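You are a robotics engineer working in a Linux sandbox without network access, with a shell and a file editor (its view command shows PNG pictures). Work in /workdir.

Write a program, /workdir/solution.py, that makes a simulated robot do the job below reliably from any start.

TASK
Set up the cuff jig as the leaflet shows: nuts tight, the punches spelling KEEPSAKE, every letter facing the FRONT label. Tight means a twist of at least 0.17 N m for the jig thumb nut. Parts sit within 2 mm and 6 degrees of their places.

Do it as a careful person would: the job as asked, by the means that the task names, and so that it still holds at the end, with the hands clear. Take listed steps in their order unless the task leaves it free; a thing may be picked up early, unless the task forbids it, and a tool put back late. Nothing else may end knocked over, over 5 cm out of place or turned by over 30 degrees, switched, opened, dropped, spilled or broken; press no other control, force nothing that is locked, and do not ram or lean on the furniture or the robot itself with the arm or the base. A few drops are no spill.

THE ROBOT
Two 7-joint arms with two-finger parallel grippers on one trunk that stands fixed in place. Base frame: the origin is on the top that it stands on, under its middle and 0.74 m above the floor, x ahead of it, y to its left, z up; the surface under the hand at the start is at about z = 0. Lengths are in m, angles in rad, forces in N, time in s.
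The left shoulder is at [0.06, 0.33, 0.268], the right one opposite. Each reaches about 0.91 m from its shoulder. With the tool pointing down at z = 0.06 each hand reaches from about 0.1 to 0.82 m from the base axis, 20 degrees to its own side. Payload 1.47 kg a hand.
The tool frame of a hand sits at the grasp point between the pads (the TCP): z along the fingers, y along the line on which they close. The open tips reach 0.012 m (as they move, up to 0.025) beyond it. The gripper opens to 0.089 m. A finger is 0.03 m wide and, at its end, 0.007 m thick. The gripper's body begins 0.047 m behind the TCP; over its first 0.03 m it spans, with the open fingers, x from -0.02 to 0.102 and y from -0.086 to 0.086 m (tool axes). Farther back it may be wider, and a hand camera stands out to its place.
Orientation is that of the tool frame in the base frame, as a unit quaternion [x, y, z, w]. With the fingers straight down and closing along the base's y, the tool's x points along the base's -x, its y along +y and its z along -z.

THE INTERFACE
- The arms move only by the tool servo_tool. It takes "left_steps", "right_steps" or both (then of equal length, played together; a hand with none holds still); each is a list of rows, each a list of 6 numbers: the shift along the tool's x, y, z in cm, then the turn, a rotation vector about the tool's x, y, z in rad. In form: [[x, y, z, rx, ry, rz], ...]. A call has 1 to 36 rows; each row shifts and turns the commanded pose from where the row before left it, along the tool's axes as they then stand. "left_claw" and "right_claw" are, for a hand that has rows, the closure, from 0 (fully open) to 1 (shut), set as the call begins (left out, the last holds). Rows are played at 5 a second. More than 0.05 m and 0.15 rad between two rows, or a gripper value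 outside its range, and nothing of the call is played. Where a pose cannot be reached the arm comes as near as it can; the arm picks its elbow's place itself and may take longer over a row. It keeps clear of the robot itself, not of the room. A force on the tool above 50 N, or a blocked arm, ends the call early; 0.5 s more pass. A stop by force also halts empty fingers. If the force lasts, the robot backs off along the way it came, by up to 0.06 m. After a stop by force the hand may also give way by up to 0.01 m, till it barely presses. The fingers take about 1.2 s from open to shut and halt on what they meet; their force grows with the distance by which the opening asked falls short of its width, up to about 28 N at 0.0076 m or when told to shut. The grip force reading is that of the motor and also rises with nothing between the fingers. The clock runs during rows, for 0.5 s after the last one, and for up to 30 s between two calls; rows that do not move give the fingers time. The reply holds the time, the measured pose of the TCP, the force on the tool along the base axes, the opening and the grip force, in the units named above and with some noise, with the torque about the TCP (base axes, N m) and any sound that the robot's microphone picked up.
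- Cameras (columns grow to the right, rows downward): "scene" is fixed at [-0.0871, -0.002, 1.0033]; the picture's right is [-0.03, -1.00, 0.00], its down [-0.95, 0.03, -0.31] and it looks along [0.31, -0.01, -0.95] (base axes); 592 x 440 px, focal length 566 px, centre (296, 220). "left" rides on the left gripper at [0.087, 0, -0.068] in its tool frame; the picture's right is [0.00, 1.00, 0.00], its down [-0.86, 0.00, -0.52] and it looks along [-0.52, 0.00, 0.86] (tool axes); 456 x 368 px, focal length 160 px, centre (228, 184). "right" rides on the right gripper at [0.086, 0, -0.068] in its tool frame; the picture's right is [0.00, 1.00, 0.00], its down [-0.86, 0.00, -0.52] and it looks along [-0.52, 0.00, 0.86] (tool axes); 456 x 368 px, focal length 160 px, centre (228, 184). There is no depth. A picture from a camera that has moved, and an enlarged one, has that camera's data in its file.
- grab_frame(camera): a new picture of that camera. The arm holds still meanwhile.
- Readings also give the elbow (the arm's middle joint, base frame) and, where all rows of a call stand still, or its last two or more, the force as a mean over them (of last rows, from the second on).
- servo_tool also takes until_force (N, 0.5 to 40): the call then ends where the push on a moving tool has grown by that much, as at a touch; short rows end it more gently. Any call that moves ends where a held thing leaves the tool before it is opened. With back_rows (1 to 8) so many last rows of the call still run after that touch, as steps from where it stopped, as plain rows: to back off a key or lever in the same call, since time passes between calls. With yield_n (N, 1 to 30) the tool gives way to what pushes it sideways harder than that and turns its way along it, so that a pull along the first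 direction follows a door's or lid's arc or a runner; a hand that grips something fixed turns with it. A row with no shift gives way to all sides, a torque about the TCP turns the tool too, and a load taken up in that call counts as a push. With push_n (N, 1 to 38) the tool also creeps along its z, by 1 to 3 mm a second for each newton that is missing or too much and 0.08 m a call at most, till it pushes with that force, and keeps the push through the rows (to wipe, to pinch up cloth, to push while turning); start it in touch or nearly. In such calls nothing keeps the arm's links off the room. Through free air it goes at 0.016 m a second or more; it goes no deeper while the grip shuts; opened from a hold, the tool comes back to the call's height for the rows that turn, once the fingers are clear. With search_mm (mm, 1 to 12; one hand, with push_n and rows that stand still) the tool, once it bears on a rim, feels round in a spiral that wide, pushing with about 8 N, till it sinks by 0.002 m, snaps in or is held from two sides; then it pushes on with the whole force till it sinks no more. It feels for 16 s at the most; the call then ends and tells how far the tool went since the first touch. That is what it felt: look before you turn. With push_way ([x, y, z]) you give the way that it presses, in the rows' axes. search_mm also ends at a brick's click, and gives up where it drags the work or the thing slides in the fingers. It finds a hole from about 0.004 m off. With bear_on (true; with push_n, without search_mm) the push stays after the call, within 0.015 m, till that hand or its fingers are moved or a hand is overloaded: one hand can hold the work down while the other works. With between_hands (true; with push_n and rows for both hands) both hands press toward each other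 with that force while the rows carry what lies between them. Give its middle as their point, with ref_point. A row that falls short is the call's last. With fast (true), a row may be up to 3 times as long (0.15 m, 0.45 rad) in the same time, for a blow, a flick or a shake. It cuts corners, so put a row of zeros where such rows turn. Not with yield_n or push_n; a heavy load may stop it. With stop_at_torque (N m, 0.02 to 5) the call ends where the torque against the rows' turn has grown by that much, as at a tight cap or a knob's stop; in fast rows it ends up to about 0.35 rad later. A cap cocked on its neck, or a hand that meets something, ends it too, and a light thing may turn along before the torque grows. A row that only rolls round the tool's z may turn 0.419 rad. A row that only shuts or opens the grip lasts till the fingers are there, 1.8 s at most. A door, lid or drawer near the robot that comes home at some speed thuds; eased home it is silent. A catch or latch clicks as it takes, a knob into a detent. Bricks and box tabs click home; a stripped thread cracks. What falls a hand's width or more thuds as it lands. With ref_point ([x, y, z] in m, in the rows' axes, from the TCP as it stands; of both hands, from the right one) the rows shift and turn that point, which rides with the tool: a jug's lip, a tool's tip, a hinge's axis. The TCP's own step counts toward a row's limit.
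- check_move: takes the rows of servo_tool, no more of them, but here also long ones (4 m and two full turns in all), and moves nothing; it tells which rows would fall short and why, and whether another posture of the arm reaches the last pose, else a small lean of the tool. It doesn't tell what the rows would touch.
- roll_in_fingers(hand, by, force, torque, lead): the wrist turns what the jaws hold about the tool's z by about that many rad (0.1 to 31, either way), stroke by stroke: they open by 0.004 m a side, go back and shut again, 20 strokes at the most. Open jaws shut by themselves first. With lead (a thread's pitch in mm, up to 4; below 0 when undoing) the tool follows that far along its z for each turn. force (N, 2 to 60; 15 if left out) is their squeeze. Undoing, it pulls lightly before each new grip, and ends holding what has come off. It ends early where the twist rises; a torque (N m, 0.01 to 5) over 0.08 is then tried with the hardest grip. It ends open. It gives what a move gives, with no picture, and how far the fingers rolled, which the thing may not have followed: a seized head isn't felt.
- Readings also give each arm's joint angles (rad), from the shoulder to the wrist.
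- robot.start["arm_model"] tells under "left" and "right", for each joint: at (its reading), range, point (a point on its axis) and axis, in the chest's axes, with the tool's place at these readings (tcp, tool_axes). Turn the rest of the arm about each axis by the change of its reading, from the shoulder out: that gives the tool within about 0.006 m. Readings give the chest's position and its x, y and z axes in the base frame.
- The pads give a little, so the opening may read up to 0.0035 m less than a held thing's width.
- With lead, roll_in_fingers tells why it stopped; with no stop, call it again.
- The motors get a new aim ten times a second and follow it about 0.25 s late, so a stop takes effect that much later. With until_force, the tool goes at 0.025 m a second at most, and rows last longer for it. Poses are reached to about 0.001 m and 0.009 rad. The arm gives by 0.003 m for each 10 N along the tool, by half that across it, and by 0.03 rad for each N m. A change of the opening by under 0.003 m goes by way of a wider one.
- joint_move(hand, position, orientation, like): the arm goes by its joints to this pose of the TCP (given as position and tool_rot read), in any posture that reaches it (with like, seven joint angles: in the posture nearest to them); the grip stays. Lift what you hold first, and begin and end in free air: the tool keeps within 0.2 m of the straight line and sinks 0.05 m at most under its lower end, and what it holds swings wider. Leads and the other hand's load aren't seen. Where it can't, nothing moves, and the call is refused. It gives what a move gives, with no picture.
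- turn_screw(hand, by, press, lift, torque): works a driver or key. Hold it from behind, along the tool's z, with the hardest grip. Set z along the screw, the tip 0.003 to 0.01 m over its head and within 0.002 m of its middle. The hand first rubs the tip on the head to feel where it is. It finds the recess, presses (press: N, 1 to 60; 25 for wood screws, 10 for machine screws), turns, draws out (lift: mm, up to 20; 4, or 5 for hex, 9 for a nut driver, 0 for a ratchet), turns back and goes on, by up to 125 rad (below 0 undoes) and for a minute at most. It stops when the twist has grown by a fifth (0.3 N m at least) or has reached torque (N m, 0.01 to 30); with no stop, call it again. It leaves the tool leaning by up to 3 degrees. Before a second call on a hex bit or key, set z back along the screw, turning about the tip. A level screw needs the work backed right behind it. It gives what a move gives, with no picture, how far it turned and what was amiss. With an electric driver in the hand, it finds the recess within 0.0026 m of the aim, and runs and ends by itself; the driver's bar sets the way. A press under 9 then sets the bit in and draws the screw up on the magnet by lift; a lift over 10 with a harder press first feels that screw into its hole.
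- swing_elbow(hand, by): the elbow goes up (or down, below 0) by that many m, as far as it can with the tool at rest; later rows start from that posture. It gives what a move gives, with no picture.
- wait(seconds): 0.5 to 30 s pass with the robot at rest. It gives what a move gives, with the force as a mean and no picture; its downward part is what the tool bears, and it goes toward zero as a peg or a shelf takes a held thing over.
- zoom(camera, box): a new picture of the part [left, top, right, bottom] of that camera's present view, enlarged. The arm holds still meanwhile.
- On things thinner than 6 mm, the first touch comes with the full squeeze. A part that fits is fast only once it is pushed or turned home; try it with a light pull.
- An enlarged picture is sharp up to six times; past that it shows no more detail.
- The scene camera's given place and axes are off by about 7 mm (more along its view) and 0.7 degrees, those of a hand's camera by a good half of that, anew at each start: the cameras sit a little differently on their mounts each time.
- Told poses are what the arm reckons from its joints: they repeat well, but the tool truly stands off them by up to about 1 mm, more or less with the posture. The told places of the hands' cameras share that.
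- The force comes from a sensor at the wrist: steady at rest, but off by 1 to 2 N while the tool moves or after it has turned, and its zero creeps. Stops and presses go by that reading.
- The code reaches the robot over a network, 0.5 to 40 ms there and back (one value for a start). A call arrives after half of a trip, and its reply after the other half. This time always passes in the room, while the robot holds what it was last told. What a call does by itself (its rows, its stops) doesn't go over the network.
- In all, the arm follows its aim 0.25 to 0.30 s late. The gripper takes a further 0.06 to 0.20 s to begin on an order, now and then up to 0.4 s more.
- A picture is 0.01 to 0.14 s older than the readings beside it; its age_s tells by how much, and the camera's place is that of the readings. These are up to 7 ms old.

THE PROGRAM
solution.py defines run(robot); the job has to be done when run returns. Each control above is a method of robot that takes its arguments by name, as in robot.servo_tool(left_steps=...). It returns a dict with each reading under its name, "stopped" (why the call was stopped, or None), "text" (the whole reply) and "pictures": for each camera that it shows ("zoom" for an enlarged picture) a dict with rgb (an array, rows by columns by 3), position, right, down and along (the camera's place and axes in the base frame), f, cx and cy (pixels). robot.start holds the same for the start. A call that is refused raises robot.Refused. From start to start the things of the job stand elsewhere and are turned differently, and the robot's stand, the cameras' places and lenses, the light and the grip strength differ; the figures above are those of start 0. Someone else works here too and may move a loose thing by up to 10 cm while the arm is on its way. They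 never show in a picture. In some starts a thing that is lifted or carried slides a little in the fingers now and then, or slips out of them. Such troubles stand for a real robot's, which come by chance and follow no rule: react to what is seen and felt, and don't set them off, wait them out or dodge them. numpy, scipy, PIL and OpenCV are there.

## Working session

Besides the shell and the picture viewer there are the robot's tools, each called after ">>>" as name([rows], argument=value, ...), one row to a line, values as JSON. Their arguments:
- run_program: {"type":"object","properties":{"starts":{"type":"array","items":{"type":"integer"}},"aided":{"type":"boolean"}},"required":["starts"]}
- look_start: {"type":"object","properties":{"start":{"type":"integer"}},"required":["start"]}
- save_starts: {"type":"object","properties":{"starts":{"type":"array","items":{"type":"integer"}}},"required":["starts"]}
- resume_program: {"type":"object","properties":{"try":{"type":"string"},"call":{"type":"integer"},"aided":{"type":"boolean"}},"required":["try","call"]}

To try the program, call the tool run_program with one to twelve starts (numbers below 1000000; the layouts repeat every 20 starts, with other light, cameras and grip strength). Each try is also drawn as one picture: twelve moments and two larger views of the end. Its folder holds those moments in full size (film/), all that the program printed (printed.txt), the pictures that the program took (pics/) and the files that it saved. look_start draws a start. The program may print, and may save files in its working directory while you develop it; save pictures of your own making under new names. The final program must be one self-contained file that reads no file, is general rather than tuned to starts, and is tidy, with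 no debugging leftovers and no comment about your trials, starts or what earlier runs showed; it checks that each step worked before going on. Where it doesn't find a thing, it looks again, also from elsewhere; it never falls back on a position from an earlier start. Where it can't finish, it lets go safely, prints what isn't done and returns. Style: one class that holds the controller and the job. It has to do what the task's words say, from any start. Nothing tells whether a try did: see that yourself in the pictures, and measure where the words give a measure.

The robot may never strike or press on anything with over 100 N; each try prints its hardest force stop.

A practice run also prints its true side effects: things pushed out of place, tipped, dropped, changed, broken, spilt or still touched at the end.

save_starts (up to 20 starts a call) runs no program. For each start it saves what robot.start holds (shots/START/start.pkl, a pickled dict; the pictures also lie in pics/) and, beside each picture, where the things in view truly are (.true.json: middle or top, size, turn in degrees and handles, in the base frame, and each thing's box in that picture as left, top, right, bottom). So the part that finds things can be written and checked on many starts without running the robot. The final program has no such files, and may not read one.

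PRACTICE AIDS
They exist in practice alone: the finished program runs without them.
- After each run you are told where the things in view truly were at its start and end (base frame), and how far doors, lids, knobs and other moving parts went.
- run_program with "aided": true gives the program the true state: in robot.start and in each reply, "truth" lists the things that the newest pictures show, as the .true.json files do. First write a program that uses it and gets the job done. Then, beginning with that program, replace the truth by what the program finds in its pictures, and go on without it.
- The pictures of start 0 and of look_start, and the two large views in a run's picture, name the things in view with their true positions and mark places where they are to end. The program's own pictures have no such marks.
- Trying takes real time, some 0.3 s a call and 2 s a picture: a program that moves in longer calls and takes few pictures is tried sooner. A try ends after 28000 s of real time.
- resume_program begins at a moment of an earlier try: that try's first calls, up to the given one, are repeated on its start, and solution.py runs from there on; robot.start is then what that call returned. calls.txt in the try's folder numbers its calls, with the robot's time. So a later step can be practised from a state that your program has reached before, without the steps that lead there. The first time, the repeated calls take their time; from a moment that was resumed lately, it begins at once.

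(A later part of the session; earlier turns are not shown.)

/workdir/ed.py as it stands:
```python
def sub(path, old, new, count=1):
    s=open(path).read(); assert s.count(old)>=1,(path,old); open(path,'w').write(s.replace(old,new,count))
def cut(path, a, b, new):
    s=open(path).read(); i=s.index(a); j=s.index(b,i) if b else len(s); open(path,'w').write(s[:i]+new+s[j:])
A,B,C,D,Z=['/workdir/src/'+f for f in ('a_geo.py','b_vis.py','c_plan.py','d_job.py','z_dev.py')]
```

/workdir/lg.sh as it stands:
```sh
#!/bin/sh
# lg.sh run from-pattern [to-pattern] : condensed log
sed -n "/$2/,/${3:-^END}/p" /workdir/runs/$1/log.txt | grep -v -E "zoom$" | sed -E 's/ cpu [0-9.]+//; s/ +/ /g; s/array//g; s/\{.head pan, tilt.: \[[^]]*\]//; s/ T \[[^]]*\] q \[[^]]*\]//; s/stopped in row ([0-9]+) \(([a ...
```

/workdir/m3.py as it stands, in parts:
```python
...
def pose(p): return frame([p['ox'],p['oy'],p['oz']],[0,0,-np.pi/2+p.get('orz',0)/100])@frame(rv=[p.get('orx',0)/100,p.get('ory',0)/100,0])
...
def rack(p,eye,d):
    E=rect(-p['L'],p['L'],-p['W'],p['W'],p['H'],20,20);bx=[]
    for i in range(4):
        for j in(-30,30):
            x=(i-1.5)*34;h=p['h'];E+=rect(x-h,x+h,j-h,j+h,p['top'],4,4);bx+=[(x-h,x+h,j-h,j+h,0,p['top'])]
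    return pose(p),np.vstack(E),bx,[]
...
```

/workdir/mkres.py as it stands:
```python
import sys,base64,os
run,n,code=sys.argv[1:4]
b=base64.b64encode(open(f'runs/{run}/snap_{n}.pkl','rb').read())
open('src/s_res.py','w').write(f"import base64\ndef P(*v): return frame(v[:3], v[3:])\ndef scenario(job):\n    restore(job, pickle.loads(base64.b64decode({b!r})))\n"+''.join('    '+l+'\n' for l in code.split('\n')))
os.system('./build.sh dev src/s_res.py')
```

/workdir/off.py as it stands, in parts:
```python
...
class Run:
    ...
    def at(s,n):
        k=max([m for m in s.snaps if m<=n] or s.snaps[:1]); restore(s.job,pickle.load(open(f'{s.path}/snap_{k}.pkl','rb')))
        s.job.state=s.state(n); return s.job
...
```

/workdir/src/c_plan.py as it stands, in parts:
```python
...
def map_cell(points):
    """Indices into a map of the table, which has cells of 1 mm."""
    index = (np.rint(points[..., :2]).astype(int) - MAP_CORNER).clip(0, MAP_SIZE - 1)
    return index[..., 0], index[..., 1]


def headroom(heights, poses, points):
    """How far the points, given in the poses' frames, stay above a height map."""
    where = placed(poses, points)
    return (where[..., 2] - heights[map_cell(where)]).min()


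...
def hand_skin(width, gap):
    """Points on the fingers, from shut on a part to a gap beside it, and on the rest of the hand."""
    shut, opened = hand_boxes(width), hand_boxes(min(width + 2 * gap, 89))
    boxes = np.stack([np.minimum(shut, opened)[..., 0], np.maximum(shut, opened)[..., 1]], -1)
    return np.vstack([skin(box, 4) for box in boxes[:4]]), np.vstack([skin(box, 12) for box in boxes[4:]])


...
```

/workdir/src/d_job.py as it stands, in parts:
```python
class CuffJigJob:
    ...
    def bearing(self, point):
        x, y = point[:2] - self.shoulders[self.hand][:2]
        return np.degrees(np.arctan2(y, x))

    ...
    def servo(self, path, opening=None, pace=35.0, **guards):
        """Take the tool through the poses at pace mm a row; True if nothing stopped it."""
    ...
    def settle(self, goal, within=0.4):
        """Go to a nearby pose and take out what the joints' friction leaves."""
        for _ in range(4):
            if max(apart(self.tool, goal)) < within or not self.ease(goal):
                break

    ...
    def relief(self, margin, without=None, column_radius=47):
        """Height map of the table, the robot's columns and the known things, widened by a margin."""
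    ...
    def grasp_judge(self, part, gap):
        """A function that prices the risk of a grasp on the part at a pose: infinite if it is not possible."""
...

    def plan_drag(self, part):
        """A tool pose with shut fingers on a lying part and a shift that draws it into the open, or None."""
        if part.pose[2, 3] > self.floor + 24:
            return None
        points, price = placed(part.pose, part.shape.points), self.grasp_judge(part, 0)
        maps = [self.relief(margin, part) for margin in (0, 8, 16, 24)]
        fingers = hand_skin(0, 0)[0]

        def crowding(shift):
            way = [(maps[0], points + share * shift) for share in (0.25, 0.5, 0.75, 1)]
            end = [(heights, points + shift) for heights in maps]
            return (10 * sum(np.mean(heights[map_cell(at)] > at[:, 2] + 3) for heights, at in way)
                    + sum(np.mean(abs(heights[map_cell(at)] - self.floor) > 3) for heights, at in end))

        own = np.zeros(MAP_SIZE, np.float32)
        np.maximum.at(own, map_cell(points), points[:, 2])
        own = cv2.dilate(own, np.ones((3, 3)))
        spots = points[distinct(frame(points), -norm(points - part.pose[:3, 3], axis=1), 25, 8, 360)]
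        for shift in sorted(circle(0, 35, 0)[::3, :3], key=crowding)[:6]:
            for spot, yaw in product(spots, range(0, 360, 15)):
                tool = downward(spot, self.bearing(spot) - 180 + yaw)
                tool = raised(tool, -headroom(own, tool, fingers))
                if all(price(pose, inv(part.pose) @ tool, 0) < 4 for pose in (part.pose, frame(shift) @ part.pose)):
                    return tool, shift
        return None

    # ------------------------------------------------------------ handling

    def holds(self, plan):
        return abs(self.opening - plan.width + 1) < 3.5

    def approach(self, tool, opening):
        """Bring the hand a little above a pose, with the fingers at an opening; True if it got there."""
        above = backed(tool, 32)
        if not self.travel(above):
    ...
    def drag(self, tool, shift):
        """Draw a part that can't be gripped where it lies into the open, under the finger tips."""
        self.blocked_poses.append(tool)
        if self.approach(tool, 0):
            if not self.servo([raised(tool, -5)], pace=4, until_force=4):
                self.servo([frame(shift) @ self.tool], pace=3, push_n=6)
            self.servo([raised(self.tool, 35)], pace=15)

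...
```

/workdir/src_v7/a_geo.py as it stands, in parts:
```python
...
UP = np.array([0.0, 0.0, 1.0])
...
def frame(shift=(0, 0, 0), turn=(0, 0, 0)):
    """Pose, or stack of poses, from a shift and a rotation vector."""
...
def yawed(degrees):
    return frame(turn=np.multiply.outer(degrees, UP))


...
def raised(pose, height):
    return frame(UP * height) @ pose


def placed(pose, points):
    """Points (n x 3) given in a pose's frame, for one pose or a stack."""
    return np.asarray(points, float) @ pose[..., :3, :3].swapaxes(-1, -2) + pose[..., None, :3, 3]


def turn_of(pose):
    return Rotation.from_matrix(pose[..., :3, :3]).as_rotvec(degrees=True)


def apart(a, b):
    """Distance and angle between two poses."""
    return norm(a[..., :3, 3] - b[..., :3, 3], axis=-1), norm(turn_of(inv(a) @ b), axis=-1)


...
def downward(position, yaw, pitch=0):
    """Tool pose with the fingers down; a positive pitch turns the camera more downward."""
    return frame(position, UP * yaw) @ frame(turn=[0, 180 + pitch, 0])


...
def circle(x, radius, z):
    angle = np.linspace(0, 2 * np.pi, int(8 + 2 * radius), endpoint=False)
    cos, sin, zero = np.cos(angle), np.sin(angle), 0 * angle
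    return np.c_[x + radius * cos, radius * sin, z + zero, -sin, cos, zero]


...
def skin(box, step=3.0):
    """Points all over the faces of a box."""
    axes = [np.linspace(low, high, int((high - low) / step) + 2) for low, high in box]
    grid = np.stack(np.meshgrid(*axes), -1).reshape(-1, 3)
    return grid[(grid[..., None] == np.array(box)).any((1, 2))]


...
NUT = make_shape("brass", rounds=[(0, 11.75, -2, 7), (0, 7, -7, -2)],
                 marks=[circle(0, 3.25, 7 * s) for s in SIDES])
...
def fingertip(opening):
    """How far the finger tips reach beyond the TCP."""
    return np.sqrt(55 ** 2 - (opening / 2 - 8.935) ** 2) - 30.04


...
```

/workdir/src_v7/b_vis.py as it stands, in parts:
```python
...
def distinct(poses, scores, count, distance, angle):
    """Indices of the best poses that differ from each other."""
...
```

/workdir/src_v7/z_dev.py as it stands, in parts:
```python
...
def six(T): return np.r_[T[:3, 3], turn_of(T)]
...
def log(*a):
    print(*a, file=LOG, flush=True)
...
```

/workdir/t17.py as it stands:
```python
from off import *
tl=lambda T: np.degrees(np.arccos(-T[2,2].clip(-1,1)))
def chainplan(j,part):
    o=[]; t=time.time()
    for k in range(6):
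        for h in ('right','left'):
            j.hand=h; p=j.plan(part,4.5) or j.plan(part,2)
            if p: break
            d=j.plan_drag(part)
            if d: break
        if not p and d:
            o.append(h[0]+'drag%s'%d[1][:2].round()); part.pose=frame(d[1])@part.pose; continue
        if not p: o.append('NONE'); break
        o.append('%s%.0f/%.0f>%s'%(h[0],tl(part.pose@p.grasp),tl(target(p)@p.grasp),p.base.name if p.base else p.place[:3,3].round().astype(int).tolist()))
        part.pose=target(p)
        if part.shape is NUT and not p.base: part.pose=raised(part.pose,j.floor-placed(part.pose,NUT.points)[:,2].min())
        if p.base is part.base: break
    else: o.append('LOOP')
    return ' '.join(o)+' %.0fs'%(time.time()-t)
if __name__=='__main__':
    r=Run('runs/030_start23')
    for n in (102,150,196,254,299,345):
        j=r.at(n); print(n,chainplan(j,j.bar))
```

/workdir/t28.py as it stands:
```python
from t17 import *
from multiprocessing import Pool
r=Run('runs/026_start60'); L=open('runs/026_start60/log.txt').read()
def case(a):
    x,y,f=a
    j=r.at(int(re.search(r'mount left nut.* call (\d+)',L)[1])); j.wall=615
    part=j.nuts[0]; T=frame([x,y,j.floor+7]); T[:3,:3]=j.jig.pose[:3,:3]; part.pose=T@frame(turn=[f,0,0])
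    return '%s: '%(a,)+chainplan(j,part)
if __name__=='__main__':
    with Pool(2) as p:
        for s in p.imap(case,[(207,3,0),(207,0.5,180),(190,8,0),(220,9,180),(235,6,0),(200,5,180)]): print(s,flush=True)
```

```bash
cd /workdir && cp src_v7/c_plan.py src_v7/d_job.py src/ && cat > /tmp/e9.py <<'E'
import sys; sys.path.insert(0,'/workdir')
from ed import *
sub(D,'''axis=1), 25, 8, 360)]
        for shift in sorted(circle(0, 35, 0)[::3, :3], key=crowding)[:6]:
            for spot, yaw in product(spots, range(0, 360, 15)):
                tool = downward(spot, self.bearing(spot) - 180 + yaw)
''','''axis=1), 25, spacing, 360)]
        for shift in sorted(circle(0, 35, 0)[::3, :3] @ self.jig.pose[:3, :3].T, key=crowding)[:6]:
            for spot, yaw in product(spots, range(0, 360, 15)):
                tool = downward(spot, turn_of(self.jig.pose)[2] + yaw)
''')
sub(D,'''        spots = points[distinct(frame(points)''','''        spacing = min(np.ptp(part.shape.bounds) / 7, 8)
        spots = points[distinct(frame(points)''')
E
python3 /tmp/e9.py; timeout 570 python3 t28.py
```

```text
(207, 3, 0): NONE 118s
(207, 0.5, 180): rdrag[-35.   4.] rdrag[-29.  20.] r0/0>[348, 62, 15] r30/60>[364, -2, 27] r45/45>jig 12s
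(190, 8, 0): rdrag[-35.   4.] r0/0>jig 61s
(220, 9, 180): NONE 12s
(235, 6, 0): rdrag[ 29. -20.] r0/0>jig 57s
(200, 5, 180): NONE 12s
```

```bash
cd /workdir && cat > t29.py <<'E'
from t17 import *
r=Run('runs/026_start60'); L=open('runs/026_start60/log.txt').read()
j=r.at(int(re.search(r'mount left nut.* call (\d+)',L)[1])); j.wall=615
part=j.nuts[0]; print(six(j.jig.pose),six(j.rack.pose))
tight, wide = j.relief(0, part), j.relief(7, part, 76)
F,Bd=hand_skin(0,0)
for yaw in (0,180):
  for y in range(0,12):
    tool=downward([207,y,j.floor+14+fingertip(0)],turn_of(j.jig.pose)[2]+yaw)
    print(yaw,y,round(headroom(tight,tool,F),1),round(headroom(wide,tool,Bd),1),end=' | ')
  print()
E
python3 t29.py
```

```text
[ 199.97 -119.86    7.93   -0.      0.    -90.03] [230.23  95.96   7.93  -0.     0.   -89.99]
0 0 -39.6 5.4 | 0 1 -39.6 5.4 | 0 2 -39.6 5.4 | 0 3 -3.5 5.4 | 0 4 -3.5 5.4 | 0 5 13.9 5.4 | 0 6 -8.0 5.4 | 0 7 -8.0 5.4 | 0 8 -8.0 5.4 | 0 9 -8.0 5.4 | 0 10 -8.0 15.6 | 0 11 -8.0 9.6 | 
180 0 -39.6 5.4 | 180 1 -39.6 5.4 | 180 2 -39.6 5.4 | 180 3 -3.5 5.4 | 180 4 -3.5 5.4 | 180 5 13.9 5.4 | 180 6 -8.0 5.4 | 180 7 -8.0 5.4 | 180 8 -8.0 5.4 | 180 9 -8.0 5.4 | 180 10 -8.0 23.2 | 180 11 -8.0 9.6 | 
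```

```bash
cd /workdir && cp src_v7/d_job.py src/ && cat > /tmp/e9.py <<'E'
import sys; sys.path.insert(0,'/workdir')
from ed import *
cut(D,'        spots = points[distinct(frame(points)','                tool = raised(tool, -headroom(own','''        spots, spacing = points * [1, 1, 0], np.ptp(part.shape.bounds) / 20
        spots = spots[distinct(frame(spots), -norm(spots - part.pose[:3, 3], axis=1), 50, spacing, 360)]
        yaws = turn_of(self.jig.pose)[2] + np.arange(0, 360, 15)
        for shift in sorted(35 * yawed(yaws)[:, :3, 0], key=crowding)[:6]:
            for spot, yaw in product(spots, yaws):
                tool = downward(spot, yaw)
''')
E
python3 /tmp/e9.py; timeout 570 python3 t28.py
```

```text
(207, 3, 0): rdrag[35. -0.] rdrag[ 25. -25.] r0/0>jig 118s
(207, 0.5, 180): rdrag[35. -0.] rdrag[ 25. -25.] r30/60>[364, -2, 27] r45/45>jig 10s
(190, 8, 0): rdrag[-35.   0.] r0/0>jig 53s
(220, 9, 180): rdrag[35. -0.] rdrag[ 17. -30.] r30/60>[364, -2, 27] r45/45>jig 11s
(235, 6, 0): rdrag[ 30. -18.] r0/0>jig 54s
(200, 5, 180): NONE 13s
```

```bash
cd /workdir && python3 mkres.py 039_start110 166 'nut = job.nuts[0]
plan = job.plan(nut, 4.5)
job.pick(nut, plan)
job.servo([raised(job.tool, 120)])
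job.travel(downward([207, 5, 150], -90))
job.ease(downward([207, 5, 70], -90))
job.settle(downward([207, 5, 62], -90))
job.ease(downward([207, 5, 52], -90))
job.grip(32)
job.servo([raised(job.tool, 100)])
job.grip(89)
nut.pose = frame([200, -28, 28])
job.locate(nut)
for _ in range(7):
    if not nut.mounted: job.mount(nut)'
```

```text
import ok 0.8
```

>>> resume_program(try="039_start110", call=166, aided=true)

```text
start 110: the program ran to its end; ended at 657 s after 109 calls; force stops 0; side effects: none; picture: runs/040_start110/film.png
truly, at the start (base frame, m): copper cuff blank middle [0.335, -0.12, 0.021], turned -90.0 degrees; blue guide bar middle [0.359, -0.37, 0.023], turned 79.0 degrees; cuff punch middle [0.26, 0.113, 0.047], turned -90.0 degrees; cuff punch middle [0.2, 0.147, 0.047], turned -90.0 degrees; cuff punch middle [0.26, 0.045, 0.047], turned -90.0 degrees; cuff punch middle [0.2, 0.079, 0.047], turned -90.0 degrees; cuff punch middle [0.26, 0.147, 0.047], turned -90.0 degrees; cuff punch middle [0.2, 0.113, 0.047], turned -90.0 degrees; cuff punch middle [0.2, 0.045, 0.047], turned -90.0 degrees; cuff punch middle [0.26, 0.079, 0.047], turned -90.0 degrees; jig thumb nut middle [0.235, -0.29, 0.015], turned -90.0 degrees; jig thumb nut middle [0.223, -0.368, 0.015], turned -51.0 degrees; cuff jig leaflet middle [0.548, -0.116, 0.133], turned -90.0 degrees; grey work board middle [0.275, -0.12, 0.015], turned -90.0 degrees; cuff jig middle [0.2, -0.12, 0.042], turned -90.0 degrees
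truly, at the end (base frame, m): copper cuff blank middle [0.191, -0.119, 0.036], turned 94.0 degrees; blue guide bar middle [0.191, -0.119, 0.052], turned 95.0 degrees; cuff punch middle [0.26, 0.113, 0.047], turned -90.0 degrees; cuff punch middle [0.2, 0.147, 0.047], turned -90.0 degrees; cuff punch middle [0.2, 0.079, 0.047], turned -90.0 degrees; cuff punch middle [0.26, 0.147, 0.047], turned -90.0 degrees; cuff punch middle [0.2, 0.113, 0.047], turned -90.0 degrees; cuff punch middle [0.2, 0.045, 0.047], turned -90.0 degrees; jig thumb nut middle [0.202, 0.01, 0.015], turned -15.0 degrees; cuff jig middle [0.191, -0.119, 0.042], turned -85.0 degrees; grey work board middle [0.275, -0.12, 0.015], turned -90.0 degrees; cuff jig leaflet middle [0.548, -0.116, 0.133], turned -90.0 degrees
Traceback (most recent call last):
  File "solution.py", line 1764, in run
    try: scenario(job)
         ~~~~~~~~^^^^^
  File "solution.py", line 1785, in scenario
    if not nut.mounted: job.mount(nut)
                        ~~~~~~~~~^^^^^
  File "solution.py", line 1732, in g
    out = f(self, *a, **k)
  File "solution.py", line 1573, in mount
    kept = self.fetch(part)
  File "solution.py", line 1561, in fetch
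    raise RuntimeError(f"the {part.name} lies where the hands can't get at it")
RuntimeError: the left nut lies where the hands can't get at it
```

```bash
cd /workdir && ./lg.sh 040_start110 'plan left' | grep -v -E "joint r" | cut -c1-170 | head -80
```

```text
 plan left nut -> ('grasp', ([ -4. , 4. , 23.6, 63.5, 153.3, -8.4]), 'jig', ([-92., 0., 67., 0., 0., 180.])) 
 . 2 servo r t 332.1 [ 240.5 -290. 117.1 -175.7 -15. 0.1] w 32.8 F [1.4, -0.4, 0.2] 
 . 3 servo r t 334.6 [ 240.2 -290.1 71.1 -175.7 -15. 0.1] w 32.8 F [-0.2, -0.3, 0.0] 
 track left nut -> [ 234.5 -290.2 14.7 0. -0. -130.5] [0.97] ERR [-0.5 -0.2 -0.3] tilt 0/0.0
 . 5 servo r t 335.6 [ 240. -289.7 61.9 -175.1 -15.1 -0.4] w 32.8 F [-0.1, -0.2, 0.3] 
 settle -> None [-0.2 0. -0.5 0.4 0.1 0.3]
 . 6 servo r t 337.3 [ 239.7 -290. 38.8 -175.7 -15.1 0.1] w 32.8 F [0.1, -0.4, 0.0] 
 . 7 servo r t 339.2 [ 239.7 -290. 38.7 -175.7 -15.1 0.1] w 24.0 F [-0.3, -0.3, -0.1] 
 pick left nut -> True 
 . 8 servo r t 340.6 [ 239.5 -289.8 158.1 -175.7 -15. 0.1] w 24.0 F [-0.2, 0.1, -0.7] 
 . 10 servo r t 346.4 [206.9 4.6 69.4 -90.2 -0.5 -0.2] w 24.0 F [0.4, 0.6, -0.6] 
 . 11 servo r t 347.3 [207.1 4.8 62.7 -90.2 0.1 0.1] w 24.0 F [0.2, -0.1, -0.4] 
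 . 12 servo r t 348.0 [206.6 5.5 61.4 -89.6 -0. 0.2] w 24.0 F [0.1, 0.0, -0.8] 
 . 13 servo r t 348.8 [207.1 4.9 62.6 -90.2 -0.1 -0.4] w 24.0 F [0.2, 0.0, -0.5] 
 . 14 servo r t 349.5 [206.9 4.8 62.3 -90.2 0.1 0.1] w 24.0 F [0.0, 0.0, -0.6] 
 settle -> None [-0.1 -0.2 0.3 0.1 -0.1 -0.2]
 . 15 servo r t 350.6 [207. 5.2 51.9 -89.7 0.1 0.1] w 24.0 F [0.1, 0.1, -0.3] 
 . 16 servo r t 351.8 [206.9 5.1 51.9 -89.6 0.1 0.1] w 32.0 F [0.0, -0.1, -0.3] 
 . 17 servo r t 352.9 [206.7 4.6 150.7 -89.7 0.2 0.1] w 32.0 F [-0.1, 0.2, -0.5] 
 . 18 servo r t 354.6 [207.2 4.7 151.3 -89.7 0.1 0.1] w 88.8 F [-0.2, 0.2, -0.3] 
>> locate left nut call 18
 recognise left nut -> [207.1 8.9 14.4 0. -0. 128. ] [0.96, 0.8, 0.72, 0.51] ERR [ 0.1 -1.1 -0.6] tilt 0/0.0
>> mount left nut call 24
 plan left nut -> None 
 plan left nut -> None 
 plan_drag left nut -> [2] 
 . 26 servo r t 399.2 [202.6 3.7 123.7 -90.3 -0.2 0. ] w 0.0 F [0.2, -0.2, 0.2] 
 . 27 servo r t 401.8 [202.5 4.4 77.3 -89.8 0.1 -0.2] w 0.0 F [-0.2, 0.0, -0.3] 
 . 28 servo r t 404.4 [202.3 3.7 45.8 -90.2 0.2 -0. ] w 0.0 F [0.0, 0.0, 0.9] TOUCH 10
 . 29 servo r t 407.3 [168.3 3.1 32. -90.2 0.2 -0. ] w 0.0 F [0.6, -0.9, 3.7] 
 . 30 servo r t 408.5 [167.3 2.9 66.5 -90.2 0.2 -0. ] w 0.0 F [0.0, -0.2, -0.1] 
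 drag [202.3 3.9 45.7 127.4 127.2 -0. ] -> None 
 . 31 servo r t 410.4 [167.3 3. 66.4 -90.2 0.2 -0. ] w 88.8 F [0.2, 0.2, 0.0] 
>> locate jig call 31
 . 32 servo r t 411.4 [166.7 3.1 123.5 -90.2 0.3 0.2] w 88.8 F [0.1, 0.2, 0.0] 
 recognise jig -> [ 199.9 -120.5 7.6 -0. -0. -90.1] [0.66, 0.66] ERR [-0.1 -0.5 -0.9] tilt 0/0.0
>> locate left nut call 38
 recognise left nut -> [204.4 9.6 14.4 0. -0. 12.4] [0.97, 0.96, 0.95, 0.49] ERR [ 0.4 -0.4 -0.6] tilt 0/0.0
 seated left nut -> False [-38. 4.2 -60.2 0. 0. 102.5]
>> mount left nut call 44
 plan left nut -> None 
 plan left nut -> None 
 plan_drag left nut -> [2] 
 . 46 servo r t 474.3 [208.6 4. 123.2 89.8 0.2 -0. ] w 0.0 F [-0.2, 0.3, 0.0] 
 . 47 servo r t 476.8 [208.8 4.2 77.7 89.9 -0.3 0.2] w 0.0 F [0.0, -0.2, -0.1] 
 . 48 servo r t 479.4 [208.5 3.9 45.9 90. 0.2 0. ] w 0.0 F [-0.1, -0.3, 1.4] TOUCH 10
 . 49 servo r t 482.4 [242.8 4. 31.9 90. 0.2 0.1] w 0.0 F [-3.6, -1.2, 4.6] 
 . 50 servo r t 483.5 [243.3 3.7 65.7 90. -0. -0.2] w 0.0 F [0.3, -0.1, 0.2] 
 drag [ 208.6 4. 45.6 -127.2 127.4 0. ] -> None 
 . 51 servo r t 485.4 [243.3 3.6 65.6 89.8 -0. -0.2] w 88.8 F [0.0, -0.1, 0.4] 
>> locate jig call 51
 . 52 servo r t 486.4 [243.4 4.4 124. 90. -0.1 -0.2] w 88.8 F [-0.2, 0.1, -0.1] 
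 recognise jig -> [ 200.1 -120.4 7.6 -0. 0. -90.1] [0.65, 0.65] ERR [ 0.1 -0.4 -0.9] tilt 0/0.0
>> locate left nut call 58
 recognise left nut -> [210.5 9.5 18. 70.4 -0.7 164.6] [0.94, 0.95, 0.51] ERR [ 0.5 -0.5 0. ] tilt 46/46.3
 seated left nut -> False [-38. 10.1 -56.6 -36.6 -36. -85.5]
>> mount left nut call 64
 plan left nut -> None 
 plan left nut -> None 
 plan_drag left nut -> [2] 
 . 66 servo r t 543.3 [210.3 9.6 123.9 -90.1 -0.2 -0.2] w 0.0 F [0.4, -0.2, -0.1] 
 . 67 servo r t 545.4 [210.7 9.9 87.7 -90. 0.4 0.2] w 0.0 F [0.1, 0.2, -0.1] 
 . 68 servo r t 548.2 [209.4 9.3 54. -90. -0.3 -0.2] w 0.0 F [-0.4, -0.8, 1.0] TOUCH 10
 . 69 servo r t 551.1 [243.5 -0.3 38.2 -90.1 -0.3 -0.2] w 0.0 F [0.0, -0.3, 0.2] 
 . 70 servo r t 552.2 [243.1 -0.9 72.9 -90. -0.2 -0.1] w 0.0 F [0.1, 0.3, -0.1] 
 drag [210.2 9.5 55.6 127.4 127.2 -0. ] -> None 
 . 71 servo r t 554.2 [243.1 -0.5 73.3 -90.1 -0.2 0. ] w 89.2 F [1.0, 0.2, 1.5] 
>> locate jig call 71
 . 72 servo r t 555.2 [243. -1.1 123.6 -90.1 -0.2 0. ] w 88.8 F [-0.2, -0.3, 0.2] 
 recognise jig -> None 
 recognise jig -> [ 191.6 -119.6 7.6 -0. -0. -85.5] [0.71, 0.71, 0.62] ERR [ 0.6 -0.6 -0.9] tilt 0/0.0
>> locate left nut call 90
 recognise left nut -> [ 202.3 9. 14.5 -0. -0. -117.6] [0.96, 0.5] ERR [ 0.3 -1. -0.5] tilt 0/0.0
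 seated left nut -> False [-35.4 20.7 -60.1 -0. 0. -32.1]
>> mount left nut call 96
 plan left nut -> None 
 plan left nut -> None 
 plan_drag left nut -> None 
 . 97 servo r t 637.8 [230.6 9.2 250. 3.2 -0. 0.1] w 88.8 F [-2.8, 1.5, 0.0] 
 . 99 servo l t 641.4 [363.4 183.4 813.7 4.4 -47.1 -22.9] w 88.8 F [1.1, 0.1, -0.3] 
```

```bash
cd /workdir && cp src_v7/d_job.py src/ && cat > /tmp/e10.py <<'E'
import sys; sys.path.insert(0,'/workdir')
from ed import *
cut(D,'    def plan_drag(','    # ------------------------------------------------------------ handling','''    def plan_drag(self, part):
        """A tool pose with shut fingers behind or on a lying part and a shift that brings it into the open, or None."""
        if part.pose[2, 3] > self.floor + 24:
            return None
        points, price = placed(part.pose, part.shape.points), self.grasp_judge(part, 0)
        maps = [self.relief(margin, part) for margin in (0, 8, 16, 24)]

        def crowding(heading):
            shift = 35 * yawed(heading)[:3, 0]
            way = [(maps[0], points + share * shift) for share in (0.25, 0.5, 0.75, 1)]
            end = [(heights, points + shift) for heights in maps]
            return (10 * sum(np.mean(heights[map_cell(at)] > at[:, 2] + 3) for heights, at in way)
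                    + sum(np.mean(abs(heights[map_cell(at)] - self.floor) > 3) for heights, at in end))

        own, yaws = self.ground.copy(), turn_of(self.jig.pose)[2] + np.arange(0, 360, 15)
        np.maximum.at(own, map_cell(points), points[:, 2])
        own = cv2.dilate(own, np.ones((3, 3)))
        # A nut tips over under the finger tips, so it can only be pushed.
        count = 0 if part.shape is NUT else 25
        on_top = points[distinct(frame(points), -norm(points - part.pose[:3, 3], axis=1), count, 8, 360)]
        for heading in sorted(yaws, key=crowding)[:6]:
            course = frame(part.pose[:3, 3], UP * heading)
            rear, shift = placed(inv(course), points)[:, 0].min() - 16, 35 * course[:3, 0]
            behind = placed(course, [(rear, aside, 0) for aside in sorted(range(-8, 9), key=abs)])
            stages = frame(np.outer([0, 0.5, 1], shift)) @ part.pose
            for spot, yaw in chain(product(behind, (heading - 90, heading + 90)), product(on_top, yaws)):
                tool = downward(spot, yaw)
                tool = raised(tool, -headroom(own, tool, hand_skin(0, 0)[0]))
                if all(price(pose, inv(part.pose) @ tool, 0) < 4 for pose in stages):
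                    return tool, shift
        return None

''')
sub(C,'''    return np.vstack([skin(box, 4) for box in boxes[:4]]), np.vstack([skin(box, 12) for box in boxes[4:]])''',
'''    slim = 4 if width else 6
    return np.vstack([skin(box, 4) for box in boxes[:slim]]), np.vstack([skin(box, 12) for box in boxes[slim:]])''')
sub(D,'''        """Draw a part that can't be gripped where it lies into the open, under the finger tips."""''','''        """Slide a part that can't be gripped where it lies into the open with the finger tips."""''')
sub(D,'''            if not self.servo([raised(tool, -5)], pace=4, until_force=4):
''','''            self.settle(raised(tool, 24))
            if not self.servo([raised(tool, -5)], pace=4, until_force=4) and apart(self.tool, tool)[0] < 4:
''')
E
python3 /tmp/e10.py; timeout 400 python3 t28.py; ./build.sh dev src/s_res.py
```

```text
(207, 3, 0): rdrag[35. -0.] rdrag[35. -0.] r0/0>jig 134s
(207, 0.5, 180): NONE 8s
(190, 8, 0): rdrag[-35.   0.] r0/0>jig 64s
(220, 9, 180): rdrag[35. -0.] NONE 11s
(235, 6, 0): rdrag[35. -0.] r0/0>jig 69s
(200, 5, 180): rdrag[-35.   0.] r0/0>[348, 62, 15] r60/30>[364, -298, 27] r45/45>jig 10s
import ok 1.0
```

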